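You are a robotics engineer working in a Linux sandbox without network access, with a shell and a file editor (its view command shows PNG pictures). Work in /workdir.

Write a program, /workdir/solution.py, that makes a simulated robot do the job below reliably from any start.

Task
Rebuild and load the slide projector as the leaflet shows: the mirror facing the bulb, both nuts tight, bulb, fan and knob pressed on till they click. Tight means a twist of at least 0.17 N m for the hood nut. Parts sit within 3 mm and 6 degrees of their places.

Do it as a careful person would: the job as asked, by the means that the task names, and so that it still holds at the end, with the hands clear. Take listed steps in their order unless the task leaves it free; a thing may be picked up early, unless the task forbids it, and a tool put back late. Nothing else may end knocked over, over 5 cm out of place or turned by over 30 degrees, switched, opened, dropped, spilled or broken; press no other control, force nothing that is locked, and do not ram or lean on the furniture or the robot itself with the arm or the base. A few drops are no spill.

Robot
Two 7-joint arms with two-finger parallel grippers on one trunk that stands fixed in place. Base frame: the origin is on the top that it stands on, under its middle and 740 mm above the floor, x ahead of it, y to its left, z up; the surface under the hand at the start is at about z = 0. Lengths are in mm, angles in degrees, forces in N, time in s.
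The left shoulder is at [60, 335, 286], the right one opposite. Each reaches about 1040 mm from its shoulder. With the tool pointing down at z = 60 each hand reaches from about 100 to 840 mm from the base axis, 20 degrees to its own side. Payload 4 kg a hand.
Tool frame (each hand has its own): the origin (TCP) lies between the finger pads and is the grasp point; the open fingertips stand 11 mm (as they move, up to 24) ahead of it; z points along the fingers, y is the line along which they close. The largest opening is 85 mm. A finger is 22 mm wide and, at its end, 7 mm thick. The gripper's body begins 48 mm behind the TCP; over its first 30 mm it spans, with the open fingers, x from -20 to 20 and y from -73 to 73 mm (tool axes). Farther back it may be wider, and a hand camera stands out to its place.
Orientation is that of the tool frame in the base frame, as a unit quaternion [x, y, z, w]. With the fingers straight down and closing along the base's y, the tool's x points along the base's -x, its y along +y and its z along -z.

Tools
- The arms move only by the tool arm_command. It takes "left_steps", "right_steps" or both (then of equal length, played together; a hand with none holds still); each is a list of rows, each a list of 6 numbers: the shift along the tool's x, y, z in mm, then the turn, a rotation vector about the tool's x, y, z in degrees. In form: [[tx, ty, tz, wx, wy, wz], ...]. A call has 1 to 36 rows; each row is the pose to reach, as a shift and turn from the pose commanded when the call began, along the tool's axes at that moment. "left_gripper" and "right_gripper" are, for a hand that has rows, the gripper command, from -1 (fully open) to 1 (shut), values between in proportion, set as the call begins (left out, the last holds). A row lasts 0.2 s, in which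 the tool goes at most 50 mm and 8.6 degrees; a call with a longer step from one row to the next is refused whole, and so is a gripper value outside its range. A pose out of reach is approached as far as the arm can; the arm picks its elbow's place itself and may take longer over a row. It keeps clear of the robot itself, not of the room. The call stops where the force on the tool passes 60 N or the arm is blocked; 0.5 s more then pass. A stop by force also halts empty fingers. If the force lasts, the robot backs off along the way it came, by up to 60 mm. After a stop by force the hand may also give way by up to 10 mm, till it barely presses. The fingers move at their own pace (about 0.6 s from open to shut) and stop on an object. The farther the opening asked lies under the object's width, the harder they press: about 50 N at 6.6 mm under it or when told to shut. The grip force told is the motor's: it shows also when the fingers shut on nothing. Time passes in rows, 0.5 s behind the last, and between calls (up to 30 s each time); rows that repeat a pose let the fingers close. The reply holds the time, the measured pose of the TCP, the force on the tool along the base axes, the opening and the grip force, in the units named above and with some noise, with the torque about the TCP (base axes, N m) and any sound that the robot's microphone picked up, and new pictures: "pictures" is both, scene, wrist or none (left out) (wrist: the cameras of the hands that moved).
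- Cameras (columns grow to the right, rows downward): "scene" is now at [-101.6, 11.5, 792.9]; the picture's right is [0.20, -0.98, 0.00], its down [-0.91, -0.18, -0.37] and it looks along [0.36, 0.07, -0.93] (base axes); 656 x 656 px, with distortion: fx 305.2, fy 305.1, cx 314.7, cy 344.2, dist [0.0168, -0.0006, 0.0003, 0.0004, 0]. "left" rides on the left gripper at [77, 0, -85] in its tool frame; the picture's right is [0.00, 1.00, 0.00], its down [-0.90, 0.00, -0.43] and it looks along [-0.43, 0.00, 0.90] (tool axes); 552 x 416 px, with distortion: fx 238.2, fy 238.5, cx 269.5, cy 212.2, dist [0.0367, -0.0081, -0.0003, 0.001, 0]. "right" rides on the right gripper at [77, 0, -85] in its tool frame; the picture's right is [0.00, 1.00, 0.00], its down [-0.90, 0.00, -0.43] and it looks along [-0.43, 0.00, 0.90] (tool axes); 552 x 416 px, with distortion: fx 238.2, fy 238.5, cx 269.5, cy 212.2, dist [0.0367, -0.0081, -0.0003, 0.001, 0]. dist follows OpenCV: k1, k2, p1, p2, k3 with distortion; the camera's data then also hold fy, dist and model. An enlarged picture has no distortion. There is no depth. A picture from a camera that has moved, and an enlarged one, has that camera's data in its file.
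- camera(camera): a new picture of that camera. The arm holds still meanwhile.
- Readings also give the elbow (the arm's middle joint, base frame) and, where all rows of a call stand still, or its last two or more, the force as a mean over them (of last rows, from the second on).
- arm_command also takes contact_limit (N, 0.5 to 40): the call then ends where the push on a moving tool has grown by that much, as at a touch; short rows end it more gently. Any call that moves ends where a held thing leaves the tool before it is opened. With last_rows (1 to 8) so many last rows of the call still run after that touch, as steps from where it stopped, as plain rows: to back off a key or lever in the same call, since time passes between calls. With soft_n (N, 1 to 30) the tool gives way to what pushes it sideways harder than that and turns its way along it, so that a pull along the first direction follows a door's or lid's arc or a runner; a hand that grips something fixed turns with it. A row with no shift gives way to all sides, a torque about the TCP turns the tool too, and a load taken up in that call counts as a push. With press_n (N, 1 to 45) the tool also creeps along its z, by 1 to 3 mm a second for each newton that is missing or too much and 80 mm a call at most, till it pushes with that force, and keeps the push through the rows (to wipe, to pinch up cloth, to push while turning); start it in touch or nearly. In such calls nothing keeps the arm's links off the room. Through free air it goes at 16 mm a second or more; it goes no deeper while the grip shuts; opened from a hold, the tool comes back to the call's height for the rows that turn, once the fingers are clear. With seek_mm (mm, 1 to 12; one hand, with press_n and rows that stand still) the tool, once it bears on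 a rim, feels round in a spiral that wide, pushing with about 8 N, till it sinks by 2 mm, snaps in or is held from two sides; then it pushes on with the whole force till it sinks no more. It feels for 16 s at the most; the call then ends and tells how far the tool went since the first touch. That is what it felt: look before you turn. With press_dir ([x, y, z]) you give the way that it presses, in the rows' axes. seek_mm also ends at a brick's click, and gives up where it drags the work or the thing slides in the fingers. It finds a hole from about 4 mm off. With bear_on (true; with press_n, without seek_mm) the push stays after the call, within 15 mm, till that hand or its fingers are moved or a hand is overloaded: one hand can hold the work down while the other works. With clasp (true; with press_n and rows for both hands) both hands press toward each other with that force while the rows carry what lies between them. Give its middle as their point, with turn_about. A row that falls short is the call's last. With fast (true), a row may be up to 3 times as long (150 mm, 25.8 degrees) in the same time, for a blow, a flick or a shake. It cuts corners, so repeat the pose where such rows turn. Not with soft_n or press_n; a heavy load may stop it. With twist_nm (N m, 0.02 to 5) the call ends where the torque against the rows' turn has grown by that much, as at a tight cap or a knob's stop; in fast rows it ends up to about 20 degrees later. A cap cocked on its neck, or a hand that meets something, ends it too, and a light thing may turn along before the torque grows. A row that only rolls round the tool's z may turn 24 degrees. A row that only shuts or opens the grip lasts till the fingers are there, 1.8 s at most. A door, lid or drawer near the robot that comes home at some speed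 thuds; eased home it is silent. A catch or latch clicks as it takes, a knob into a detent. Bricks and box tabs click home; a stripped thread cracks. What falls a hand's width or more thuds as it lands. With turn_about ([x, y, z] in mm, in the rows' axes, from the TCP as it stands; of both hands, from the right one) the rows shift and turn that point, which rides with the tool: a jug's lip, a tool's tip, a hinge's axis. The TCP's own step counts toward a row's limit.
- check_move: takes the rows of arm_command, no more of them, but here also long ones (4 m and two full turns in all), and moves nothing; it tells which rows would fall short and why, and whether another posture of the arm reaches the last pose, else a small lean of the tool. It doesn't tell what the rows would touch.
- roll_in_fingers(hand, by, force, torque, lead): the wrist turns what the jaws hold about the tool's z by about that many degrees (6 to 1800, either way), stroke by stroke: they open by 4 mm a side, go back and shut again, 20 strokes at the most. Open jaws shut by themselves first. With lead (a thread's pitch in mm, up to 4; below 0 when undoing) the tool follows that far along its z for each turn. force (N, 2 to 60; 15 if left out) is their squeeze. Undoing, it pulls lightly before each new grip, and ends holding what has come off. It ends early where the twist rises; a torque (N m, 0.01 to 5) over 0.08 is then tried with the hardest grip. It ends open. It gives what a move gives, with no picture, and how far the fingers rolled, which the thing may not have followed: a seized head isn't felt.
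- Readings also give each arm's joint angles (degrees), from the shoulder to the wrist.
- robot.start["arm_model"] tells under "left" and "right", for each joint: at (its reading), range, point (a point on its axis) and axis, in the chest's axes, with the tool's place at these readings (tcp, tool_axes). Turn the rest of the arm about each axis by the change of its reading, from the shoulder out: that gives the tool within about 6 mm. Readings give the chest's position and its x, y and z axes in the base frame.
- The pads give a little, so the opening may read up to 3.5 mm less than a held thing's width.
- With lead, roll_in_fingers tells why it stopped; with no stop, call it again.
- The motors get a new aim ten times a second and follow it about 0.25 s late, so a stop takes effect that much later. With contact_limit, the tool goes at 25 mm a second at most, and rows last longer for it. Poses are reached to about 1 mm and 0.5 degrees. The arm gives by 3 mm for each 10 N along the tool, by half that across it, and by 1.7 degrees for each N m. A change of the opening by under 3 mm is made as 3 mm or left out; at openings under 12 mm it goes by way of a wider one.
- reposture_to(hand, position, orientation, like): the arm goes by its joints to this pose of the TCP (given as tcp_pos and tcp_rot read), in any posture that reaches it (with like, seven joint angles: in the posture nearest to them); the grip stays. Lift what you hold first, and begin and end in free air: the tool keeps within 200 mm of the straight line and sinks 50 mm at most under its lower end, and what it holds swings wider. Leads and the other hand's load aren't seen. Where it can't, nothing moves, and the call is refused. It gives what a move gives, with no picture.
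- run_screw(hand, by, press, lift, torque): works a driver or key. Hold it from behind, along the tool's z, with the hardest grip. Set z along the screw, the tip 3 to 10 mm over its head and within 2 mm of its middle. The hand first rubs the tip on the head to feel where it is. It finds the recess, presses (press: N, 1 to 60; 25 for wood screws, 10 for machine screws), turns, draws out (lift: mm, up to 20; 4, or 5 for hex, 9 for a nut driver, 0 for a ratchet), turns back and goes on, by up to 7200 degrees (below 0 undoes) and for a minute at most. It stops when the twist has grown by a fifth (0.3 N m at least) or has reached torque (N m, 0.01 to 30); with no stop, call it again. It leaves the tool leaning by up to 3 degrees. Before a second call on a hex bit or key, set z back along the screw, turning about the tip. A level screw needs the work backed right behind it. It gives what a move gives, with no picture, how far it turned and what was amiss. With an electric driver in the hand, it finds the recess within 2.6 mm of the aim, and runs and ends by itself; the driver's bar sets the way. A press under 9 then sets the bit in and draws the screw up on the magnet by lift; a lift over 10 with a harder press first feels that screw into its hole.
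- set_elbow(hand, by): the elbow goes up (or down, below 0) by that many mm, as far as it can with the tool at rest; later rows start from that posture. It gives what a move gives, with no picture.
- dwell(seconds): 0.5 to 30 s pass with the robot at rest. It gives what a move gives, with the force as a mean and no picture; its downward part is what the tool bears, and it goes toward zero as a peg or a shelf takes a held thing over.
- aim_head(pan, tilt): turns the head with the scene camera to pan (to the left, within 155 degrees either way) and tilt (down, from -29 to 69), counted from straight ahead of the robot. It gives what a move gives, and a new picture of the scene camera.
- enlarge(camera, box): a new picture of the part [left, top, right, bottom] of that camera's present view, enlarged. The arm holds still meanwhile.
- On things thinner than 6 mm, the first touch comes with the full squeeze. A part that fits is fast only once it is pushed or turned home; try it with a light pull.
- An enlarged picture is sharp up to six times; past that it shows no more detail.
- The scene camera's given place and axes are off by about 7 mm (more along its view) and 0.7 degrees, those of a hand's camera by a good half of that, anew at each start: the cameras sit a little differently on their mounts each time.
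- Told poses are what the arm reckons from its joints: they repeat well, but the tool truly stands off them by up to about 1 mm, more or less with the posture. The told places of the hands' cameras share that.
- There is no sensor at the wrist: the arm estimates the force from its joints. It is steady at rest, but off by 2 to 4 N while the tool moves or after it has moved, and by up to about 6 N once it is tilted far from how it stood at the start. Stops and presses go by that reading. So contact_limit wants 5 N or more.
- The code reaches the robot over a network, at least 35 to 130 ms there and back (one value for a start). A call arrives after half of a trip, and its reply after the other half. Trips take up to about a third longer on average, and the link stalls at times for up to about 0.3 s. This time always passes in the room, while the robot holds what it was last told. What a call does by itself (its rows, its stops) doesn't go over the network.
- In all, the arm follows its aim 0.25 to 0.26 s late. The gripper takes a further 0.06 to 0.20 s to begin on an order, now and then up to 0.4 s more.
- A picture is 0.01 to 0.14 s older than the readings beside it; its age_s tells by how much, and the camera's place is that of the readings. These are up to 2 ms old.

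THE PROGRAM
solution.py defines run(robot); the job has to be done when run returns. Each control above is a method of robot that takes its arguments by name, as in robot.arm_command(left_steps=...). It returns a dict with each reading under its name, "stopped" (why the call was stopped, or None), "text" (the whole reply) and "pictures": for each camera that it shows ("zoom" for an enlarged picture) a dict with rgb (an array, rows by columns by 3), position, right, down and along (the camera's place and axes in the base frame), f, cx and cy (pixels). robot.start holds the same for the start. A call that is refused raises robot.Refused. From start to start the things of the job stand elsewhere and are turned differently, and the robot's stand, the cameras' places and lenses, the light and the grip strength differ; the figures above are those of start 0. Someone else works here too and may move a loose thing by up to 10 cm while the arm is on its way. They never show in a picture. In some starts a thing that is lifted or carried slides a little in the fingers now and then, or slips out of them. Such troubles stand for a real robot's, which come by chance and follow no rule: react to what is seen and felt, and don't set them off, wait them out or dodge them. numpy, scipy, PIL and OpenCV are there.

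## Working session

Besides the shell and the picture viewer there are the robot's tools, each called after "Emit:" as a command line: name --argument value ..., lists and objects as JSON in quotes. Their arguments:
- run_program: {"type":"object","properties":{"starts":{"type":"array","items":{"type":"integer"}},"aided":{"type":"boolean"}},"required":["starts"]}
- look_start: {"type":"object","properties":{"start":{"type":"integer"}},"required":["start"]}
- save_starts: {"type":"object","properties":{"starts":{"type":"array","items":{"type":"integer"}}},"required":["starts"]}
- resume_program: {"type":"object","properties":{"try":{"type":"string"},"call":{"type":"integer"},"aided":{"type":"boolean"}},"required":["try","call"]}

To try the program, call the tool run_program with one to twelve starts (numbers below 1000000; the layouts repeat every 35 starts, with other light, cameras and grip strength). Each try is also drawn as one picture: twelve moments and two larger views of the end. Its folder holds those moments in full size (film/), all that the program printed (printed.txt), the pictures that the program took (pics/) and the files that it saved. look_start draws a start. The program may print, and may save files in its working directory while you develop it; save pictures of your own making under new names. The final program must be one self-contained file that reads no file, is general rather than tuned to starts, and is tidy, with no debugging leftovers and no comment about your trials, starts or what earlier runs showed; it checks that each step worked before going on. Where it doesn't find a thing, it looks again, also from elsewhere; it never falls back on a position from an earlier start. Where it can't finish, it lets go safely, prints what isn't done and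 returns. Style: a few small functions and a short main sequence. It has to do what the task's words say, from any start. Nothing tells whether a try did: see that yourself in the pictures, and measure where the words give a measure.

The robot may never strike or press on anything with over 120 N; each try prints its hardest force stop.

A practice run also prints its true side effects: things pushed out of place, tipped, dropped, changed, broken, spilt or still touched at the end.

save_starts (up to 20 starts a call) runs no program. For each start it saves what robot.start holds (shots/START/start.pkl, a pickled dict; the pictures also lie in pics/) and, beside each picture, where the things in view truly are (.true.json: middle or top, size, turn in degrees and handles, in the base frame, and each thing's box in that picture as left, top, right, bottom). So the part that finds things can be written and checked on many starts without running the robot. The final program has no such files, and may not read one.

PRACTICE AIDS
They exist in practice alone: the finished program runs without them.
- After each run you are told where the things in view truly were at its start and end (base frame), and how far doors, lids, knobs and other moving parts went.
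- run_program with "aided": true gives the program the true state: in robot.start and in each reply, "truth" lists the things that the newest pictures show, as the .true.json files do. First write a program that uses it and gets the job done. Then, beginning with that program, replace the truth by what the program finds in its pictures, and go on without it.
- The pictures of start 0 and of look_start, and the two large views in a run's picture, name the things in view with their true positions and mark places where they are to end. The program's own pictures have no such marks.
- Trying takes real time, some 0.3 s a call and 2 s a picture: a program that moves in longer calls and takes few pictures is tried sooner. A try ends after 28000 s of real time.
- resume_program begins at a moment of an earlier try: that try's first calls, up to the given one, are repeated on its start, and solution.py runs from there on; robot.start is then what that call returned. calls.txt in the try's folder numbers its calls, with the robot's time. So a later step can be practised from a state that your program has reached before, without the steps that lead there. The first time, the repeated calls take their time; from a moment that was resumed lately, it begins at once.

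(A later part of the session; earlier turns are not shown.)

```bash
cd /workdir; cat src/a_geo.py src/b_shapes.py
```

```text
"""Rebuild and load the slide projector. Lengths are in mm, angles in degrees, poses 4 x 4 matrices."""
import itertools
from collections import Counter
from contextlib import suppress
from functools import cached_property, lru_cache

import cv2
import numpy as np
from numpy.linalg import inv, norm
from scipy.ndimage import maximum_filter1d
from scipy.optimize import linear_sum_assignment
from scipy.spatial.transform import Rotation


class Trouble(Exception):
    """A step did not go as planned; things names those that may not be where they were thought to be."""

    def __init__(self, text, *things):
        super().__init__(text)
        self.things = things


# ---------------------------------------------------------------- poses

def shift(x=0, y=0, z=0):
    T = np.eye(4)
    T[:3, 3] = x, y, z
    return T


def twist(v):
    """The pose with shift v[:3] and rotation vector v[3:]."""
    T = shift(*v[:3])
    T[:3, :3] = cv2.Rodrigues(np.radians(np.array(v[3:], float)))[0]
    return T


def untwist(T):
    return np.r_[T[:3, 3], Rotation.from_matrix(T[:3, :3]).as_rotvec(degrees=True)]


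def turn(x=0, y=0, z=0):
    return twist([0, 0, 0, x, y, z])


def at(point, T=np.eye(4)):
    """The orientation of T, placed at point."""
    T = T.copy()
    T[:3, 3] = point
    return T


def apply(T, points):
    return np.asarray(points) @ T[:3, :3].T + T[:3, 3]


def down(yaw=0, tilt=0):
    """The tool pointing down, turned by yaw and leaning by tilt about its closing line."""
    return turn(z=yaw) @ turn(y=180 + tilt)


UPPER_ARM, FOREARM, HAND = 421, 314.4, 309.5


def shoulder(side):
    return np.array([60, 335 * side, 286])


def wrist(side, T):
    """The way from the shoulder to the wrist for the tool at T."""
    return T[:3, 3] - HAND * T[:3, 2] - shoulder(side)


def arm_angles(way, tip):
    """Heading, lift and bend of an arm, elbow up, that puts the point tip of its forearm at way from the shoulder."""
    out, length = np.sqrt(max(way[0] ** 2 + way[1] ** 2 - tip[1] ** 2, 1)), np.hypot(tip[0], tip[2])
    span = np.clip(np.hypot(out, way[2]), abs(UPPER_ARM - length) + 1, UPPER_ARM + length - 1)
    return np.degrees([np.arctan2(way[1], way[0]) - np.arctan2(tip[1], out),
                       np.arctan2(out, way[2]) - np.arccos((UPPER_ARM ** 2 + span ** 2 - length ** 2) / (2 * UPPER_ARM * span)),
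                       np.arccos((span ** 2 - UPPER_ARM ** 2 - length ** 2) / (2 * UPPER_ARM * length)) - np.arctan2(tip[0], tip[2])])


def joints(side, T):
    """The joint angles that reach T with the elbow up."""
    heading, lift, bend = arm_angles(wrist(side, T), (0, 0, FOREARM))
    R = turn(y=-lift - bend) @ turn(z=-heading) @ T
    a, b, c = np.degrees([np.arctan2(R[1, 2], R[0, 2]), np.arccos(np.clip(R[2, 2], -1, 1)), np.arctan2(-R[2, 1], R[2, 0])])
    return np.array([-side * heading, lift, 0, bend, side * a, b, side * c])


def tool_at(side, point, q):
    """The tool's pose at point, or as near as the arm gets, when the three joints of the wrist stand at q."""
    hand = shift(z=FOREARM) @ turn(z=side * q[0]) @ turn(y=q[1]) @ turn(z=side * q[2] + 180) @ shift(z=HAND)
    heading, lift, bend = arm_angles(point - shoulder(side), hand[:3, 3])
    return shift(*shoulder(side)) @ turn(z=heading) @ turn(y=lift) @ shift(z=UPPER_ARM) @ turn(y=np.clip(bend, 15, 143)) @ hand


# ---------------------------------------------------------------- shapes

class Shape:
    """Painted quads, with the edges between them and the normals on both sides of each edge."""

    def __init__(self, *arrays):
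        self.quads, self.normals, self.paints, self.edges, self.sides, self.marked = self.arrays = arrays

    def __add__(self, other):
        return union([self, other])

    def moved(self, T):
        R = T[:3, :3].T
        return Shape(apply(T, self.quads), self.normals @ R, self.paints, apply(T, self.edges), self.sides @ R, self.marked)

    @cached_property
    def corners(self):
        """The outermost points."""
        points = self.quads.reshape(-1, 3)
        return np.unique(points[(points @ np.transpose(list(itertools.product((-1, 0, 1), repeat=3)))).argmax(0)], axis=0)

    def painted(self, paint):
        return Shape(self.quads, self.normals, np.full(len(self.paints), paint), *self.arrays[3:])

    def scatter(self, count=None, gap=None):
        """Points spread over the surface, with their normals and paints."""
        a, b, c, d = self.quads.transpose(1, 0, 2)
        area = np.cumsum(norm(np.cross(c - a, d - b), axis=1) / 2)
        count = count or int(area[-1] / gap ** 2)
        face = np.searchsorted(area, (np.arange(count) + .5) / count * area[-1])
        u, v = (np.arange(count) * [[.7548777], [.5698403]] % 1)[..., None]
        points = (a[face] * (1 - u) + b[face] * u) * (1 - v) + (d[face] * (1 - u) + c[face] * u) * v
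        return points, self.normals[face], self.paints[face]


def union(shapes):
    return Shape(*map(np.concatenate, zip(*(shape.arrays for shape in shapes))))


def skin(rings, paints):
    """The surface over a stack of rings of points, with one paint or one for each band."""
    rings = np.array(rings, float)
    ahead = np.roll(rings, -1, 1)
    quads = np.stack([rings[:-1], ahead[:-1], ahead[1:], rings[1:]], 2)
    N = np.cross(quads[:, :, 2] - quads[:, :, 0], quads[:, :, 3] - quads[:, :, 1])
    N /= norm(N, axis=2, keepdims=True)
    paints = np.broadcast_to(np.array(paints.split())[:, None], N.shape[:2])
    edges = np.r_[np.stack([rings[:-1], rings[1:]], 2), np.stack([rings, ahead], 2)]
    sides = np.r_[np.stack([np.roll(N, 1, 1), N], 2), np.stack([np.r_[N[:1], N], np.r_[N, N[-1:]]], 2)]
    marked = (sides[:, :, 0] * sides[:, :, 1]).sum(2) < .8
    marked[len(N):] |= np.r_[paints, [[''] * N.shape[1]]] != np.r_[[[''] * N.shape[1]], paints]
    real = norm(edges[:, :, 0] - edges[:, :, 1], axis=2) > 1e-3
    return Shape(quads.reshape(-1, 4, 3), N.reshape(-1, 3), paints.ravel(), edges[real], sides[real], marked[real])


def circle(n):
    angles = np.arange(n) * 2 * np.pi / n
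    return np.c_[np.cos(angles), np.sin(angles)]


def lathe(profile, paints, n=32):
    """A body of revolution about z; the profile of (radius, height) runs up the outside."""
    return skin([np.c_[r * circle(n), [z] * n] for r, z in profile], paints)


def slab(x, y, profile, paints):
    """Like lathe, for a rectangle of half sizes x and y; the profile gives (inset, height)."""
    return skin([np.c_[SQUARE * np.maximum([x - inset, y - inset], 0) * (inset < 99), [z] * 4] for inset, z in profile], paints)


def block(x0, x1, y0, y1, z0, z1, paint):
    return slab((x1 - x0) / 2, (y1 - y0) / 2, [(99, z0), (0, z0), (0, z1), (99, z1)], paint).moved(shift((x0 + x1) / 2, (y0 + y1) / 2))


def ridge(x0, x1, y0, y1, z0, z1, bevels, paint):
    """A block without a bottom, whose top is bevelled at its (x0, x1, y0, y1) sides."""
    foot = np.array([x0, x1, y0, y1], float)
    top = foot + np.multiply(bevels, [1, -1, 1, -1])
    levels = (foot, z0), (foot, z1 - 1.6 * max(bevels)), (top, z1), (np.repeat([x0 + x1, y0 + y1], 2) / 2, z1)
    return skin([np.c_[r[[1, 0, 0, 1]], r[[3, 3, 2, 2]], [z] * 4] for r, z in levels], paint)


def twice(shape):
    return shape + shape.moved(turn(z=180))


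def tray(length, width, height, slots, gap, paint):
    """Side walls and the dividers between slots, for a rack or the magazine."""
    ends = np.r_[-length, np.repeat(slots, 2) + np.tile([-gap, gap], len(slots)), length].reshape(-1, 2)
    dividers = union(ridge(a, b, 3 - width, width - 3, 0, height, (2, 2, 0, 0), paint) for a, b in ends)
    return dividers + twice(ridge(-length, length, width - 3, width, 0, height, (0, 0, 1.8, 0), paint))


def plate(thickness, rim, window, paint):
    """A frame that stands across x; its rim and its window are rings of points."""
    rings = [np.c_[[side * thickness / 2] * len(ring), ring] for side in (-1, 1) for ring in [0 * window, window, rim][::-side]]
    return skin(rings, f'any {paint} {paint} {paint} any')


def disc(radius, paint):
    return lathe([(radius, 0), (0, 0)], paint, 24)


def patch(x, y, paint):
    return slab(x, y, [(0, 0), (99, 0)], paint)


SQUARE = np.array([[1, 1], [-1, 1], [-1, -1], [1, -1]])
ALONG_X = turn(y=90)
AXIS = 40
FAN_SHAFT, SOCKET, KNOB_SHAFT, FRAME = (-116, AXIS), (-49, AXIS), (99, -55), (-36, -56)
STUDS = (-135, 74), (15, 3)
OPTIC_SLOTS = -77, -21, 3, 27
SLIDE_SLOTS = np.arange(-45, 46, 18)

SHAFT = lathe([(8, 40), (8, 44), (3, 44), (3, 54), (2, 55), (0, 55)], 'grey grey steel steel steel', 20)
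POSTS = twice(ridge(-6.43, 6.43, 23.5, 26.57, 40, 60, (0, 0, 1.2, 0), 'steel')
              + ridge(3.35, 6.43, 19.5, 23.5, 40, 60, (1.2, 0, 0, 0), 'steel')
              + ridge(-6.43, -3.35, 19.5, 23.5, 40, 60, (0, 1.2, 0, 0), 'steel'))
BASE = slab(150, 95, [(3, 4), (.9, 5.3), (0, 7.5), (0, 36.5), (.9, 38.7), (2.2, 39.7), (4, 40), (99, 40)], 'beige')
FITTINGS = union([
    SHAFT.moved(shift(*FAN_SHAFT)), SHAFT.moved(shift(*KNOB_SHAFT)),
    lathe([(11, 40), (11, 48), (6.25, 48), (6.25, 40), (0, 40)], 'white white any any').moved(shift(*SOCKET)),
    *(POSTS.moved(shift(x, AXIS)) for x in OPTIC_SLOTS),
    *(lathe([(2.8, 40), (2.8, 114), (2, 115), (0, 115)], 'steel', 16).moved(shift(*stud)) for stud in STUDS),
    block(49, 55, 10, 22, 40, 94, 'grey'), block(49, 55, 58, 70, 40, 94, 'grey'),
    block(49, 55, 22, 58, 79, 94, 'grey'), block(49, 55, 22, 58, 40, 51, 'grey'),
    lathe([(20.45, 73.1), (25.2, 73.1), (25.2, 109.2), (20.45, 109.2), (20.45, 73.1)], 'grey').moved(shift(0, AXIS, 65) @ ALONG_X),
    slab(59.8, 33.2, [(0, 40), (0, 48), (2.5, 48), (4, 46.5), (4, 40)], 'grey').moved(shift(*FRAME))])

FAN = lathe([(0, 0), (22, 0), (22, 3), (8, 3), (8, 31), (7, 32), (0, 32)], 'orange') + union(
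    block(8, 21.5, -.7, .7, 3, 15, 'orange').moved(turn(z=45 * i)) for i in range(8))
BULB = lathe([(0, 0), (4, 0), (6, 2), (6, 14), (9, 18), (9, 42), (7, 46), (0, 46)], 'steel steel steel cream cream cream cream')
KNOB = lathe([(0, 0), (14, 0), (14, 16.5), (12.5, 18), (10, 18), (0, 18)], 'black black black black steel')
NUT = lathe([(3.3, 0), (7, 0), (7, 4), (12.3, 4), (12.3, 14), (3.3, 14), (3.3, 0)], 'brass brass brass brass brass any')
LENS = lathe([(0, -35), (18.5, -35), (20, -33.5), (20, 9), (23.45, 9), (23.45, 34), (22.45, 35), (17.8, 35), (0, 35)],
             'steel steel steel black black black black any')
HOOD_HOLES = union(disc(3.8, 'black').moved(shift(*hole, 62.05)) for hole in ((-81.5, 34), (68.5, -37)))
HOOD = union([
    block(-94.75, 94.75, -47.1, 47.1, 59, 62, 'grey'), block(-94.75, -91.75, -44.1, 44.1, 0, 59, 'grey'),
    block(-94.75, 94.75, 44.1, 47.1, 0, 59, 'grey'), block(-94.75, 94.75, -47.1, -44.1, 0, 59, 'grey'),
    slab(30, 12, [(0, 62), (0, 80), (99, 80)], 'any white'),
    *(patch(1.75, 8.4, 'black').moved(shift(6.75 * i - 23.6, 0, 80.05)) for i in range(8)),
    HOOD_HOLES])
MAGAZINE = tray(55, 28.55, 25.7, SLIDE_SLOTS, 1.9, 'pale') + union(
    patch(3.5, 25.5, 'black').moved(shift(x, 0, 25)) for x in SLIDE_SLOTS)
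SLIDES = {colour: plate(3, SQUARE * 25, SQUARE * [18, 12], colour) for colour in ('white', 'blue', 'yellow', 'green', 'red', 'orange')}
LANDSCAPE = twice(union(patch(1.5, 15, paint).moved(shift(1.5, 0, z) @ ALONG_X) for paint, z in (('sky', 9), ('hill', -9))))
MIRROR, FILTER, CONDENSER = (plate(6, 23 * circle(24) / abs(circle(24)).max(1, keepdims=True), 17.75 * circle(24), colour)
                             for colour in ('red', 'green', 'black'))
MIRROR_FACES = disc(15, 'shine').moved(ALONG_X @ shift(z=3)) + disc(15, 'black').moved(turn(y=-90) @ shift(z=3))
SLIDE_RACK_SLOTS, OPTIC_RACK_SLOTS = np.arange(-80, 81, 32), np.arange(-54, 55, 36)
SLIDE_RACK = tray(93.7, 28.5, 20, SLIDE_RACK_SLOTS, 1.9, 'wood')
OPTIC_RACK = tray(73.5, 26.5, 20, OPTIC_RACK_SLOTS, 3.4, 'wood')
STAND = lathe([(22, 0), (22, 5), (12, 5), (12, 14), (6, 14), (0, 14)], 'wood wood wood wood any')
CRADLE = block(-30.7, 30.7, -23.7, 23.7, 0, 4, 'wood') + union(block(-30.7, 5, y, y + 8, 4, 14, 'wood') for y in (-23.7, 15.7))
LEAFLET = slab(1.5, 212, [(0, z) for z in np.linspace(0, 302, 16)], 'paper').moved(turn(y=30)) + block(3, 200, -212, 212, 0, 2, 'paper')
MAST = -25, 0
TRUNK = union([lathe([(50, 0), (50, 75), (0, 75)], 'any', 16), block(-60, 45, -30, 30, 75, 130, 'any'),
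               lathe([(25, 130), (25, 700)], 'any', 8).moved(shift(*MAST)),
               *(lathe([(48, 0), (52, 330), (0, 330)], 'any', 16).moved(shift(60, y)) for y in (-335, 335))])


def fingertip(opening):
    """How far the fingers end ahead of the TCP."""
    return np.interp(opening, [0, 25, 45, 60, 75, 85], [24, 24, 22, 19, 15, 11])


def hand_boxes(opening):
    """Boxes round the fingers, gripper, camera and wrist in the tool frame, as x0, x1, y0, y1, z0, z1."""
    h, tip = opening / 2, fingertip(opening)
    finger = [(-11, 11, h, h + 7, tip - 38, tip), (-7.5, 7.5, h + 7, h + 13, tip - 40, tip - 6),
              (-18, 18, h, h + 31, tip - 55, tip - 38), (-20, 20, 0, 62 + h / 3, -90, tip - 47)]
    return np.array(finger + [(a, b, -d, -c, e, f) for a, b, c, d, e, f in finger]
                    + [(-46, 46, -46, 46, -350, -85), (-57, 98, -18, 18, -117, -80), (0, 80, -45, 45, -165, -135)])


@lru_cache
def hand_points(opening):
    """Points all over the hand in the tool frame, close-set on the fingers."""
    boxes = [block(*box, 'any') for box in hand_boxes(opening)]
    return np.vstack([np.r_[box.corners, box.scatter(gap=2.5 if box.corners[:, 2].max() > -22 else 7)[0]] for box in boxes])


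class Relief:
    """How high a shape stands over the table, in cells of 1 mm, with margins of several widths round it."""
    CORNER, SIZE, MARGINS = (-300, -1000), (1300, 2000), (0, 1, 3, 8, 15)

    def __init__(self, shape):
        heights = np.zeros(self.SIZE[::-1], np.float32)
        tops = shape.quads[..., 2].max(1)
        for i in np.argsort(tops):
            cv2.fillConvexPoly(heights, np.int32((shape.quads[i, :, :2] - self.CORNER) * 16), float(tops[i]), shift=4)
        self.heights = {margin: cv2.dilate(heights, cv2.getStructuringElement(cv2.MORPH_ELLIPSE, (2 * margin + 1,) * 2))
                        for margin in self.MARGINS}

    def cells(self, points):
        return tuple(np.clip(points[:, :2] - self.CORNER + .5, 0, np.subtract(self.SIZE, 1)).astype(int).T[::-1])

    def under(self, points, margin):
        return self.heights[margin][self.cells(points)]

    def clearance(self, points, margin):
        return (points[:, 2] - self.under(points, margin)).min()

    def unrest(self, points):
        """How far the points of a thing would be sunk into the table or afloat in the air."""
        return max(-points[:, 2].min() - 1, self.clearance(points, 3) - 2, 0)
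```

```bash
cd /workdir; cat src/c_vision.py
```

```text
# ---------------------------------------------------------------- pictures

CAMERA = shift(77, 0, -85) @ turn(y=-25.55) @ turn(z=90)
RANDOM = np.random.default_rng(0)
PAINTS = {  # mean and spread of brightness, warmth and greenness, counted from the blue mat's
    'any': (0, 99, 0, 99, 0, 99), 'mat': (-.1, .5, 0, .1, 0, .04),
    'beige': (.15, .4, .5, .06, .03, .03), 'paper': (.2, .6, .45, .08, .02, .04),
    'grey': (-.35, .35, .31, .06, -.01, .03), 'pale': (0, .3, .32, .06, 0, .03), 'black': (-1.1, .45, .35, .2, -.01, .05),
    'white': (.3, .45, .44, .12, 0, .04), 'cream': (.5, .3, .47, .08, .03, .03), 'steel': (.25, .55, .37, .12, 0, .03),
    'wood': (-.4, .45, 1, .17, .04, .05), 'brass': (0, .8, 1.3, .55, .3, .14), 'orange': (-.5, .6, 1.8, .35, .03, .1),
    'green': (-.6, .6, .45, .25, .38, .16), 'red': (-.6, .6, 1.35, .25, -.28, .12),
    'blue': (-.5, .6, -.4, .25, -.08, .08), 'yellow': (-.2, .6, 1.7, .35, .42, .14), 'glare': (.85, .3, .45, .2, .05, .08),
    'sky': (-.1, .6, -.1, .3, 0, .08), 'hill': (-1.2, .6, .6, .3, .2, .15), 'shine': (0, 99, 0, 99, 0, 99)}


def paint_numbers(paints):
    return np.array([list(PAINTS).index(paint) for paint in paints], int)


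def tones(rgb):
    """Brightness, warmth and greenness of colours."""
    return np.log(rgb + 6) @ np.float32([[1 / 3, 1, -.5], [1 / 3, 0, 1], [1 / 3, -1, -.5]])


def mat_tone(pictures):
    """The tone of the mat, the bluest thing in pictures of the table."""
    seen = np.vstack([tones(picture.rgb[::8, ::8]).reshape(-1, 3) for picture in pictures])
    return np.median(seen[seen[:, 1] < np.percentile(seen[:, 1], 35)], 0)


class Picture:
    """An enlarged picture of a hand camera, with the state of the hand that carried it."""

    def __init__(self, data, arm):
        self.arm, self.f, self.centre = arm, data['f'], np.array([data['cx'], data['cy']])
        self.rgb = cv2.GaussianBlur(data['rgb'].astype(np.float32), (0, 0), .8)
        axes = np.eye(4)
        axes[:3, :3] = Rotation.from_matrix(np.transpose([data['right'], data['down'], data['along']])).as_matrix()
        self.tool = at(arm.pose[:3, 3], axes @ inv(CAMERA))
        self.fingers = union(block(*box, 'any') for box in hand_boxes(arm.opening)[[0, 1, 2, 4, 5, 6]] + [-1, 1] * 3)
        self.expect([])

    @property
    def view(self):
        """From the base frame to the camera's."""
        return inv(self.tool @ self.arm.eye)

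    @cached_property
    def fits(self):
        """How well each paint fits each pixel, from 0 to 1."""
        seen = tones(self.rgb) - self.arm.mat
        fits = {name: np.exp(-np.square((seen - np.float32(paint[::2])) / np.float32(paint[1::2])) @ np.float32([.3] * 3))
                for name, paint in PAINTS.items()}
        fits['brass'], fits['shine'] = np.maximum(fits['brass'], .8 * fits['glare']), 1 - fits['black']
        return np.array(list(fits.values()), np.float16)

    def fit(self, paints):
        return np.float32(self.fits[paint_numbers(paints)].max(0))

    def explained(self, row, column):
        return self.fits[self.paint[row, column], row, column]

    def surprise(self, paints, size):
        """How much better than what was expected these paints fit in a spot of some size round each pixel."""
        better = np.maximum(self.fit(paints) - np.take_along_axis(self.fits, self.paint[None], 0)[0], 0)
        blur = size * self.f / inv(self.view)[2, 3] / 4
        return cv2.GaussianBlur(better, (0, 0), blur) - cv2.GaussianBlur(better, (0, 0), 2.5 * blur) / 2

    def pixels(self, points):
        return points[..., :2] / np.maximum(points[..., 2:], 1) * self.f + self.centre

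    def inside(self, pixels):
        height, width = self.rgb.shape[:2]
        return (pixels[..., 0] > 2) & (pixels[..., 1] > 2) & (pixels[..., 0] < width - 3) & (pixels[..., 1] < height - 3)

    def lookup(self, points):
        """The rows and columns of points in the camera's frame, and whether they are in free sight."""
        pixels = self.pixels(points)
        inside = self.inside(pixels)
        column, row = np.moveaxis((pixels * inside[..., None] + .5).astype(int), -1, 0)
        return row, column, inside & (points[..., 2] < self.depth[row, column] + 2)

    def expect(self, shapes):
        """Draw the depth and the paint that the fingers and these shapes in the base frame should show."""
        size = np.array(self.rgb.shape[1::-1])
        self.depth, self.paint = np.full(size[::-1], 1e4, np.float32), np.zeros(size[::-1], int)
        seen = union([self.fingers.moved(self.tool), *shapes]).moved(self.view)
        corners, distance = self.pixels(seen.quads), (seen.normals * seen.quads[:, 0]).sum(1)
        low, high = np.clip(corners.min(1), 0, size).astype(int), np.clip(corners.max(1) + 2, 0, size).astype(int)
        for i in np.flatnonzero((distance < -.1) & (high > low).all(1) & (seen.quads[..., 2].min(1) > 5)):
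            area = np.s_[low[i, 1]:high[i, 1], low[i, 0]:high[i, 0]]
            row, column = np.ogrid[area]
            slope = seen.normals[i] @ [[1, 0, -self.centre[0]], [0, 1, -self.centre[1]], [0, 0, self.f]]
            depth = distance[i] * self.f / np.minimum(slope[0] * column + slope[1] * row + slope[2], -1e-6)
            mask = cv2.fillConvexPoly(np.zeros(depth.shape, np.uint8), np.int32((corners[i] - low[i]) * 16), 1, shift=4)
            mask = (mask > 0) & (depth < self.depth[area])
            self.depth[area][mask], self.paint[area][mask] = depth[mask], list(PAINTS).index(seen.paints[i])


def hidden(points, shape):
    """Which points the shape hides from a camera at the origin."""
    depth = (shape.normals * shape.quads[:, 0]).sum(1)
    quads, normals, depth = shape.quads[depth < 0], shape.normals[depth < 0], depth[depth < 0]
    behind = (1 - depth / np.minimum(points @ normals.T, -1e-9)) * norm(points, axis=1)[:, None] > .4
    for i in range(4):
        behind &= points @ np.cross(quads[:, i], quads[:, i - 3]).T <= 1e-7
    return behind.any(1)


def outline(picture, shape, T):
    """Points on the edges of shape that show when it is at T in the camera's frame, and the normals there."""
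    seen = shape.moved(T)
    front = (seen.sides * seen.edges[:, :1]).sum(2) < 0
    shows = (front[:, 0] != front[:, 1]) | (front[:, 0] & shape.marked)
    edges = seen.edges[shows & (seen.edges[:, :, 2].min(1) > 20)]
    ends = picture.pixels(edges)
    run = ends[:, 1] - ends[:, 0]
    length = np.r_[0, np.cumsum(norm(run, axis=1))]
    marks = np.arange(2, length[-1], 5)
    edge = np.searchsorted(length, marks) - 1
    share = ((marks - length[edge]) / np.diff(length)[edge])[:, None]
    points = edges[edge, 0] * (1 - share) + edges[edge, 1] * share
    keep = np.flatnonzero(picture.lookup(points)[2])
    keep = keep[~hidden(points[keep], seen)]
    run = run[edge[keep]]
    return apply(inv(T), points[keep]), run[:, ::-1] * [1, -1] / norm(run, axis=1, keepdims=True)


def nearest_edges(picture, pixels, across, reach):
    """How far across from each pixel the picture has an edge, and how clear that edge is."""
    steps = np.arange(-reach - 1.5, reach + 1.6, .5)
    line = pixels[:, None] + across[:, None] * steps[:, None]
    along = across[:, None, ::-1] * [1.5, -1.5]
    colours = sum(cv2.remap(picture.rgb, (line + k * along).astype(np.float32), None, cv2.INTER_LINEAR,
                            borderMode=cv2.BORDER_REPLICATE) for k in (-1, 0, 1)) / 3
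    slope = norm(colours[:, 4:] - colours[:, :-4], axis=2)
    before, here, after = slope[:, :-2], slope[:, 1:-1], slope[:, 2:]
    merit = (here > before) * (here >= after) * np.sqrt(here) * np.exp(-(steps[3:-3] / reach) ** 2)
    best = np.arange(len(pixels)), merit.argmax(1)
    offset = steps[3:-3][best[1]] + .25 * (before - after)[best] / np.minimum((before - 2 * here + after)[best], -1e-6)
    return offset, np.clip((here[best] - 5) / 12, 0, 1) * (merit[best] > 0)


def align(shape, pictures, place, spread, reaches):
    """Fit the edges of shape to the pictures.

    place(x, picture) is the shape's pose in the camera's frame, for parameters x that lie within about
    spread of zero. reaches are the distances in mm to look for edges, round by round. Gives x, its
    covariance and the share of the outline that was found.
    """
    x, prior = np.zeros(len(spread)), np.diag(1. / np.square(spread))
    for reach in reaches:
        rows = []
        for picture in pictures:
            points, across = outline(picture, shape, place(x, picture))
            if len(points):
                seen = apply(place(x, picture), points)
                pixels = picture.pixels(seen)
                span = np.clip(reach * picture.f / np.median(seen[:, 2]), 2, 30)
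                slopes = [((picture.pixels(apply(place(x + step, picture), points)) - pixels) * across).sum(1) * 1e3
                          for step in np.eye(len(x)) * 1e-3]
                rows.append(np.c_[(*slopes, *nearest_edges(picture, pixels, across, span), [span] * len(points))])
        if not rows:
            return x, inv(prior), 0
        rows = np.vstack(rows)
        J, (offset, clear, span), step = rows[:, :-3], rows[:, -3:].T, 0 * x
        for k in range(8):
            weight = clear / (1 + ((offset - J @ step) / (span * (.25 + .5 ** (k + 1)))) ** 2) ** 2 / 4
            certainty = J.T @ (J * weight[:, None]) + prior
            step = np.linalg.solve(certainty, J.T @ (weight * offset) - prior @ x)
        x = x + step
    return x, inv(certainty), (clear * (abs(offset - J @ step) < span / 2)).sum() / (len(clear) + 8)


def likeness(shape, poses, pictures, count, exact=False):
    """For each pose, how much better the shape there explains the pictures' colours than what was expected."""
    points, normals, paints = shape.scatter(count)
    points, normals, paints = (a[paints != 'any'] for a in (np.float32(points), np.float32(normals), paints))
    paints = paint_numbers(paints)
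    gain, weight = np.zeros((2, len(poses)))
    for picture in pictures:
        T = np.float32(picture.view @ poses)
        near = np.flatnonzero(picture.inside(picture.pixels(T[:, :3, :3] @ points.mean(0) + T[:, :3, 3])) | (len(T) < 999))
        R = T[near, :3, :3].transpose(0, 2, 1)
        seen = points @ R + T[near, None, :3, 3]
        row, column, free = picture.lookup(seen)
        if exact:
            free &= [~hidden(S, shape.moved(U)) for S, U in zip(seen, T)]
        facing = np.maximum(-(normals @ R * seen).sum(2) / seen[..., 2], 0) * free
        better = (picture.fits[paints, row, column] - picture.explained(row, column)) * (picture.paint[row, column] > 0)
        gain[near] += (facing * better).sum(1)
        weight[near] += facing.sum(1)
    return gain / (weight + .05 * len(points) * min(len(pictures), 3))


def spill(shape, poses, pictures):
    """For each pose, how much of what lies just outside the shape's outline is not as expected."""
    compass = np.array([(np.cos(a), np.sin(a)) for a in np.arange(.1, 6.3, np.pi / 6)])
    odd, total = np.zeros((2, len(poses)))
    for picture in pictures:
        T = picture.view @ poses
        seen = shape.corners @ T[:, :3, :3].transpose(0, 2, 1) + T[:, None, :3, 3]
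        rim = np.take_along_axis(seen, (picture.pixels(seen) @ compass.T).argmax(1)[..., None], 1)
        row, column, free = picture.lookup(rim + np.c_[compass * 4, [0] * len(compass)])
        odd += (free * (1 - picture.explained(row, column))).sum(1)
        total += free.sum(1)
    return (odd + 1) / (total + 2)


def jitter(poses, middle, spread):
    """The poses, shifted and turned at random about the shape's middle along the base's axes."""
    steps = RANDOM.normal(size=(len(poses), 6)) * spread
    R = Rotation.from_rotvec(steps[:, 3:], degrees=True).as_matrix() @ poses[:, :3, :3]
    poses = poses.copy()
    poses[:, :3, 3] += steps[:, :3] + (poses[:, :3, :3] - R) @ middle
    poses[:, :3, :3] = R
    return poses


def distinct(poses, rating, middle, gap, count):
    """The best poses, leaving out near copies of better ones."""
    places, best, left = poses[:, :3, :3] @ middle + poses[:, :3, 3], [], np.argsort(-rating)
    while len(left) and len(best) < count:
        best.append(left[0])
        turned = norm(poses[left, :3, :3] - poses[left[0], :3, :3], axis=(1, 2)) > 1
        left = left[turned | (norm(places[left] - places[left[0]], axis=1) > gap)]
    return poses[best]


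def search(shape, seeds, pictures, spread):
    """The likeliest few poses of shape, bred from the seeds by steps of about spread."""
    middle = shape.corners.mean(0)
    for count, keep in ((16, 15000), (80, 900)):
        if len(seeds) > keep:
            parts = np.array_split(seeds, len(seeds) // 9999 + 1)
            seeds = seeds[np.argsort(-np.concatenate([likeness(shape, part, pictures, count) for part in parts]))[:keep]]

    def rate(poses):
        return likeness(shape, poses, pictures, 400) - spill(shape, poses, pictures) / 2

    poses = distinct(seeds, rate(seeds), middle, 4 * spread[0], 10)
    for scale in (1, 1, .6, .6, .3, .3, .15):
        brood = jitter(np.repeat(poses, 30, 0), middle, np.multiply(spread, scale))
        brood[::30] = poses
        rating = rate(brood).reshape(-1, 30)
        poses = brood[np.arange(0, len(brood), 30) + rating.argmax(1)]
    return distinct(poses, rating.max(1), middle, 2 * spread[0], 4)


def vote(points, pictures, measure):
    """What the image measure(picture) tells of each point, on the whole, in the pictures that show it."""
    total, count = np.zeros((2, *points.shape[:-1]))
    for picture in pictures:
        row, column, free = picture.lookup(apply(picture.view, points))
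        total += free * measure(picture)[row, column]
        count += free
    return total / (count + 1)


def grid(low, high, step, z=0):
    x, y = np.meshgrid(np.arange(low[0], high[0], step), np.arange(low[1], high[1], step), indexing='ij')
    return np.stack([x, y, np.full(x.shape, z)], -1)
```

```bash
cd /workdir; cat src/d_things.py
```

```text
# ---------------------------------------------------------------- the things

STILL = [np.eye(4)]
EITHER_WAY = [np.eye(4), turn(z=180)]
ROUND = [turn(z=a) for a in range(0, 360, 15)]
SQUARELY = [turn(x=a) @ flip for a in range(0, 360, 90) for flip in EITHER_WAY]
TUMBLES = [turn(*way) for way in Rotation.from_quat(RANDOM.normal(size=(300, 4))).as_rotvec(degrees=True)]
LEANS = 0, 12, -12, 25, -25, 40, -40
WIDE, LOOSE = 13, 7


class Thing:
    """Something on the table. It lies loose or rides on a base: another thing or a hand.

    rests are the ways it lies on the table and spins the turns that leave it as good as it was.
    twins are the turns that keep its outline; its marks tell those apart. It is carried by pace mm a row.
    """

    def __init__(self, name, shape, grips=(), rests=STILL, spins=STILL, twins=STILL, marks=None, pace=20):
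        self.name, self.shape, self.edges, self.grips, self.rests = name, shape, shape, grips, rests
        self.spins, self.twins, self.marks, self.pace = spins, twins, marks, pace
        self.base = self.local = None
        self.fast, self.slots = False, []
        self.size = np.ptp(apply(rests[0], shape.corners)[:, :2], axis=0)
        self.step = np.clip(self.size.min() / 5, 4, 20)

    @property
    def pose(self):
        return self.local if self.base is None else self.base.pose @ self.local

    @property
    def middle(self):
        return apply(self.pose, self.shape.corners.mean(0))

    def put(self, pose, base=None):
        self.base, self.local = base, pose if base is None else inv(base.pose) @ pose

    def rides(self, other):
        return self is other or self.base is other or isinstance(self.base, Thing) and self.base.rides(other)


class Grip:
    """A way to hold a part: the tool's pose in the part's frame."""

    def __init__(self, tool, width, cost):
        self.tool, self.width, self.cost = tool, width, cost

    def opening(self, spare):
        return max(self.width + spare, 12.5)

    def holds(self, opening):
        return max(self.width - 4.5, 1) < opening < self.width + 2


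def grips(width, across, heights, tilts=LEANS, yaws=(0,), rolls=(0,), cost=0):
    """Grips whose fingertips reach as deep as they can within across of the part's axis and between two heights."""
    found = []
    for tilt, yaw, roll in itertools.product(tilts, yaws, rolls):
        way = down(0, tilt)[[0, 2], 2].round(3)
        x, z = np.sign(way) * ([across, np.ptp(heights) / 2] - 11 * abs(way[::-1])) + [0, np.mean(heights)]
        found.append(Grip(turn(x=roll) @ turn(z=yaw) @ shift(x, 0, z) @ down(0, tilt) @ shift(z=-fingertip(width)), width, cost))
    return found


def both_ways(*angles):
    return [*angles, *(-angle for angle in angles)]


class Seat:
    """A place for a part on a base. It goes in by depth, against the direction out, and is let go short of the end."""

    def __init__(self, base, local, depth, out=(0, 0, 1), short=0, force=12, clicks=False, screws=False):
        self.base, self.local, self.depth, self.out, self.short = base, local, depth, np.array(out), short
        self.force, self.clicks, self.screws = force, clicks, screws
        self.entered = max(depth - 5, (depth + short) / 2)

    def pose(self, gap=0):
        return (self.base.pose if self.base else np.eye(4)) @ shift(*self.out * gap) @ self.local

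    @property
    def way(self):
        """The direction out, in the base frame."""
        return (self.pose(1) - self.pose())[:3, 3]

    def gap(self, pose):
        """How far a part at pose is from being all the way in."""
        return (pose - self.pose())[:3, 3] @ self.way

    def landing(self, gap):
        """Where a part comes to rest that is let go at gap."""
        return self.pose(self.short if self.screws else gap * (gap > self.short + 2))

    def holds(self, part):
        """Whether the part is here for good."""
        return part.base is self.base and (part.fast if self.clicks or self.screws else self.gap(part.pose) < 2)


def flat_part(name, shape, face_heights, spins=EITHER_WAY, marks=None):
    """A slide or an optic, to be held by its edges or its faces, or picked up where it lies flat."""
    half, size = shape.corners[:, 0].max(), np.ptp(shape.corners[:, 1])
    ways = 2 // len(spins)
    holds = grips(size, 11, (size / 2 - 14, 40), yaws=(0, 180)[:ways], cost=half / 3)
    for cost, height in enumerate(face_heights):
        holds += grips(2 * half, 11, (height, 40), yaws=(90, -90)[:ways], cost=cost + 3 - half)
    holds += grips(size, half + 1, (1, 21), both_ways(30, 45, 60, 75, 90), (0, 180)[:ways], range(0, 360, 90), cost=4)
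    return Thing(name, shape, holds, [shift(z=half) @ turn(y=way) for way in (90, -90)[:ways]], spins, SQUARELY, marks)


def round_part(name, shape, holds):
    """A nut or a knob, which can be turned over by way of its side."""
    radius, _, height = shape.corners.max(0)
    holds += grips(holds[0].width, radius - .5, (.5, height - .5), [*both_ways(45, 55, 90, 125, 135), 180], cost=2)
    return Thing(name, shape, holds, [np.eye(4), shift(-height / 2, 0, radius) @ ALONG_X, shift(z=height) @ turn(y=180)], ROUND)


class Table:
    """All that is known of the things on the table."""

    def __init__(self):
        self.trunk = Thing('trunk', TRUNK)
        self.trunk.put(np.eye(4))
        self.body = body = Thing('body', BASE + FITTINGS)
        self.body.edges = FITTINGS
        self.leaflet = Thing('leaflet', LEAFLET)
        self.fan = Thing('fan', FAN, grips(16, 11, (17, 40)) + grips(43.5, 14, (1, 23), both_ways(45, 60, 75), (0, 15, 30), cost=2),
                         STILL + [shift(z=22 * np.sin(np.radians(abs(tilt)))) @ turn(y=tilt) for tilt in (20, 40)], ROUND[::3])
        self.bulb = Thing('bulb', BULB, grips(18, 8.5, (20, 39), both_ways(45, 55, 65, 75, 90, 105, 120)) + grips(18, 11, (24, 50), LEANS[:5], cost=1)
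                          + [Grip(shift(z=23) @ turn(x=roll) @ down() @ shift(z=4 - fingertip(46)), 46, 6) for roll in (90, -90)],
                          [shift(-23, 0, 9) @ ALONG_X], ROUND, pace=12)
        self.optics = [flat_part('mirror', MIRROR, (11.5, 17), STILL, MIRROR_FACES)] + [
            flat_part(name, shape, (11.5, 17))
            for name, shape in (('rear condenser', CONDENSER), ('heat filter', FILTER), ('front condenser', CONDENSER))]
        self.hood = Thing('hood', HOOD, grips(24, 11, (64.5, 90), yaws=(0, 180)), twins=EITHER_WAY, marks=HOOD_HOLES)
        self.nuts = [round_part(name, NUT, grips(24.5, 11, (4, 30))) for name in ('rear nut', 'front nut')]
        self.knob = round_part('knob', KNOB, grips(28, 11, (3, 30)))
        self.lens = Thing('lens', LENS, grips(46.9, 10, (12, 34), both_ways(35, 50, 65, 78, 90, 102, 115, 130, 145)),
                          [shift(z=22.9) @ turn(y=85.3)], ROUND, pace=12)
        self.magazine = Thing('magazine', MAGAZINE, grips(57.1, 11, (17.5, 40)), spins=EITHER_WAY)
        self.slides = [flat_part(f'{colour} slide', shape, [19.5], marks=LANDSCAPE) for colour, shape in SLIDES.items()]
        self.racks = {Thing('slide rack', SLIDE_RACK, spins=EITHER_WAY): (self.slides, SLIDE_RACK_SLOTS, 31),
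                      Thing('optics rack', OPTIC_RACK, spins=EITHER_WAY): (self.optics, OPTIC_RACK_SLOTS, 29)}
        for rack, (plates, slots, height) in self.racks.items():
            for plate in plates:
                plate.slots = [Seat(rack, shift(x, 0, height) @ flip, 14, force=8) for x in slots for flip in EITHER_WAY[:2 // len(plate.spins)]]
        self.loose = [body, self.leaflet, self.hood, *self.racks, self.magazine, Thing('cradle', CRADLE), Thing('stand', STAND, spins=ROUND),
                      self.fan, self.lens, self.bulb, *self.nuts, self.knob]
        self.seats = {
            self.fan: Seat(body, shift(*FAN_SHAFT, 44), 11, clicks=True),
            self.bulb: Seat(body, shift(*SOCKET, 40), 8, clicks=True),
            **{plate: Seat(body, shift(x, AXIS, 63), 20) for plate, x in zip(self.optics, OPTIC_SLOTS)},
            self.hood: Seat(body, shift(-53.5, AXIS, 40), 16),
            **{nut: Seat(body, shift(*stud, 102), 13, short=6, screws=True) for nut, stud in zip(self.nuts, STUDS)},
            self.knob: Seat(body, shift(*KNOB_SHAFT, 44), 11, clicks=True),
            self.lens: Seat(body, shift(100.2, AXIS, 65) @ ALONG_X, 44, out=(1, 0, 0), force=8),
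            self.magazine: Seat(body, shift(*FRAME, 40), 8, short=5, force=8),
            **{slide: Seat(self.magazine, shift(x, 0, 29), 22) for slide, x in zip(self.slides, SLIDE_SLOTS)}}

    def known(self, but=()):
        return [thing for thing in (self.trunk, *self.loose, *self.optics, *self.slides)
                if thing.local is not None and not any(thing.rides(other) for other in but)]

    def expect(self, pictures, but):
        """Let the pictures expect the mat and all known things but some."""
        shapes = [self.mat] + [thing.shape.moved(thing.pose) for thing in self.known(but)]
        for picture in pictures:
            picture.expect(shapes)

    def relief(self, but):
        return Relief(union(thing.shape.moved(thing.pose) for thing in self.known(but)))

    def measure_mat(self, pictures):
        ground = grid((-200, -900), (900, 900), 10)
        blue = vote(ground, pictures, lambda picture: picture.fit(['mat'])) > .35
        xs, ys = ground[blue.sum(1) > 25, 0, 0], ground[0, blue.sum(0) > 15, 1]
        self.low, self.high = np.array([xs[0], ys[0]]), np.array([xs[-1], ys[-1]]) + 10
        self.mat = union(patch(25, 25, 'mat').moved(shift(*corner + [25, 25, -1]))
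                         for corner in grid(self.low - 10, self.high - 20, 50).reshape(-1, 3))

    def stops(self, part, relief):
        """Where a part can be set down on its way: in the free slots of its rack and on the roomiest spots of the mat."""
        spots = grid(np.maximum(self.low + 80, (150, -500)), np.minimum(self.high - 80, (560, 501)), 20).reshape(-1, 3)
        room = cv2.distanceTransform(np.uint8(relief.heights[0] == 0), cv2.DIST_L2, 3)[relief.cells(spots)]
        roomy = room > norm(part.shape.corners - part.shape.corners.mean(0), axis=1).max() + 12
        rating = room.clip(0, 90) - abs(spots[:, 1]) / 10 - norm(spots - part.middle, axis=1) / 20
        spots = distinct(np.array([shift(*spot) for spot in spots])[roomy], rating[roomy], np.zeros(3), 100, 7)
        return [slot for slot in part.slots if slot.base.local is not None and relief.clearance(slot.pose()[None, :3, 3], 8) > 0] + [
            Seat(None, spot @ turn(z=yaw) @ rest, 8, force=8) for spot in spots for rest in part.rests for yaw in self.yaws(part, rest, 30)]

    def yaws(self, thing, rest, step):
        """The different ways that a thing can be turned on the table."""
        if thing is self.leaflet:
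            return np.arange(-30, 31, step)
        return np.arange(0, 360 / len(thing.spins) if abs(rest[2, 2]) > .99 else 360, step)

    def figure(self, thing):
        """The shape that a thing shows together with what rides on it."""
        if thing in self.racks and thing.local is None:
            plates, slots, height = self.racks[thing]
            return union([thing.shape] + [plates[0].shape.painted('any').moved(shift(x, 0, height)) for x in slots])
        return union([thing.shape] + [other.shape.moved(inv(thing.pose) @ other.pose)
                                      for other in self.known() if other is not thing and other.rides(thing)])

    def matches(self, thing, pictures, rest, spots, tumbled=False):
        """The merits and poses of the best matches for a thing that lies by rest, or tumbled, near one of these spots."""
        shape = self.figure(thing)
        middle, size, step = shape.corners.mean(0), thing.size, thing.step
        angle, spots = np.degrees(step / size.max()), spots + [0, 0, apply(rest, middle)[2]]
        votes = vote(spots, pictures, lambda picture: picture.surprise(set(shape.paints) - {'any'}, size.min()))
        spots = spots[np.argsort(-votes)[:700 if tumbled else 2500]]
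        ways = [turn(z=yaw) @ at(0, rest) for yaw in self.yaws(thing, rest, 2 * angle)] + TUMBLES * tumbled
        seeds = np.repeat([ways @ shift(*-middle)], len(spots), 0)
        seeds[..., :3, 3] += spots[:, None]
        free = np.array([1, 1, tumbled, tumbled, tumbled, 1])
        poses = list(search(shape, seeds.reshape(-1, 4, 4), pictures, free * np.repeat([step / 2, angle], 3)))
        flips = [] if thing is self.leaflet else [inv(rest) @ turn(z=180) @ rest] + [turn(x=180)] * tumbled
        poses += [at(apply(poses[0], middle), poses[0] @ flip) @ shift(*-middle) for flip in flips]
        spread = np.maximum(free * np.repeat([step, 6], 3), [0, 0, .3, .05, .05, 0])
        matches = [judge(shape, pose, pictures, spread, np.geomspace(1.3 * step, 1.5, 6)) for pose in poses]
        for _ in range(12 * tumbled):
            pose = jitter(best(matches)[1][None], middle, [2, 2, 4, 10, 10, 10])[0]
            matches.append(judge(shape, pose, pictures, spread, np.geomspace(step, 1.5, 5)))
        return matches

    def find(self, thing, pictures, fallen=False):
        """The merit and the pose of the best match for a thing that rests on the table or, if fallen, may lie anyhow."""
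        self.expect(pictures, [thing])
        relief, spots = self.relief([thing]), grid(self.low, self.high, thing.step).reshape(-1, 3)
        if not fallen:
            return best(self.matches(thing, pictures, thing.rests[0], spots[relief.under(spots, 3) == 0]))
        tops = spots + np.outer(relief.under(spots, 0), [0, 0, 1])
        matches = [match for rest in thing.rests for match in self.matches(thing, pictures, rest, tops)]
        spots = np.vstack([spots[relief.under(spots, 15) + thing.size.max() > z] + [0, 0, z] for z in np.arange(0, 130, thing.step)])
        matches += [(merit - .05, pose) for merit, pose in self.matches(thing, pictures, thing.rests[0], spots, True)]
        seats = [seat.pose(seat.short) for seat in [self.seats[thing], *thing.slots] if seat.base.local is not None]
        matches += [judge(self.figure(thing), pose, pictures, [2] * 6, (3, 2, 1.5, 1.5))
                    for pose in seats + [thing.pose] * (thing.local is not None)]
        return best((merit - relief.unrest(apply(pose, thing.shape.scatter(400)[0])) / 30, pose) for merit, pose in matches)

    def settle(self, thing, pose, pictures, trust):
        """Note a thing as found at pose: which way round it is, and whether it stands in its seat or in a slot."""
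        twins, foot = pose @ thing.twins, thing.shape.corners[thing.shape.corners[:, 2] < thing.shape.corners[:, 2].min() + 1]
        rating = likeness(thing.marks, twins, pictures, 200) if thing.marks else np.zeros(len(twins))
        log('marks', thing.name, rating)  #dev
        if trust and thing.local is not None:
            moved = np.array([norm(apply(twin, foot) - apply(thing.pose, foot), axis=1).mean() for twin in twins])
            rating += (moved < 8) - moved / 1000
        pose = twins[rating.argmax()]
        if thing.spins is ROUND:
            pose = pose @ turn(z=np.degrees(np.arctan2(pose[2, 1], pose[2, 0])))
        thing.put(pose)
        seats = [self.seats[thing], *thing.slots] if thing in self.seats else []
        for seat, spin in itertools.product([seat for seat in seats if seat.base.local is not None], thing.spins):
            gap = seat.gap(pose)
            if -3 < gap < seat.entered and norm(untwist(inv(seat.pose(gap) @ spin) @ pose) / [3, 3, 3, 6, 6, 12]) < 1:
                thing.put(seat.pose(gap) @ spin, seat.base)

    def sort_plates(self, rack, pictures):
        """Tell by their colours which plate stands in which slot of a rack."""
        plates, slots, height = self.racks[rack]
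        places = rack.pose @ np.array([shift(x, 0, height) for x in slots])
        self.expect(pictures, plates)
        rims = [patch(plate.shape.corners[:, 0].max() - .5, 20, plate.shape.paints[len(plate.shape.paints) // 2])
                .moved(shift(z=plate.shape.corners[:, 2].max())) for plate in plates]
        rating = [likeness(rim, places, pictures, 40) for rim in rims]
        for plate, slot in zip(plates, linear_sum_assignment(rating, maximize=True)[1]):
            plate.put(places[slot], rack)

    def take_stock(self, pictures, things):
        """Find these things on the table, the clearest first."""
        matches = {}
        for thing in things:
            matches[thing] = self.find(thing, pictures)
            if np.ptp(thing.shape.corners, axis=0).max() > 100:
                self.accept(thing, *matches.pop(thing), pictures, .6)
        while matches:
            thing = max(matches, key=lambda thing: matches[thing][0])
            if self.accept(thing, *matches.pop(thing), pictures):
                for other, (_, pose) in matches.items():
                    if norm(pose[:3, 3] - thing.pose[:3, 3]) < 60:
                        matches[other] = self.find(other, pictures)

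    def accept(self, thing, merit, pose, pictures, least=.75, trust=True):
        """Note a match if it is good enough, and tell whether it is."""
        log('match', thing.name, merit, pose)  #dev
        if merit > least:
            fresh = thing.local is None
            self.settle(thing, pose, pictures, trust)
            if fresh and thing in self.racks:
                self.sort_plates(thing, pictures)
        return merit > least


def best(matches):
    return max(matches, key=lambda match: match[0])


def judge(shape, pose, pictures, spread, reaches):
    """Fit a shape's edges from pose on, by steps along the base's axes. Gives the match's merit and its pose."""
    def stepped(x):
        return at(pose[:3, 3] + x[:3], turn(*x[3:]) @ pose)

    x, _, share = align(shape, pictures, lambda x, picture: picture.view @ stepped(x), spread, reaches)
    poses = stepped(x)[None]
    return share + likeness(shape, poses, pictures, 600, True)[0] - spill(shape, poses, pictures)[0] / 2, poses[0]
```

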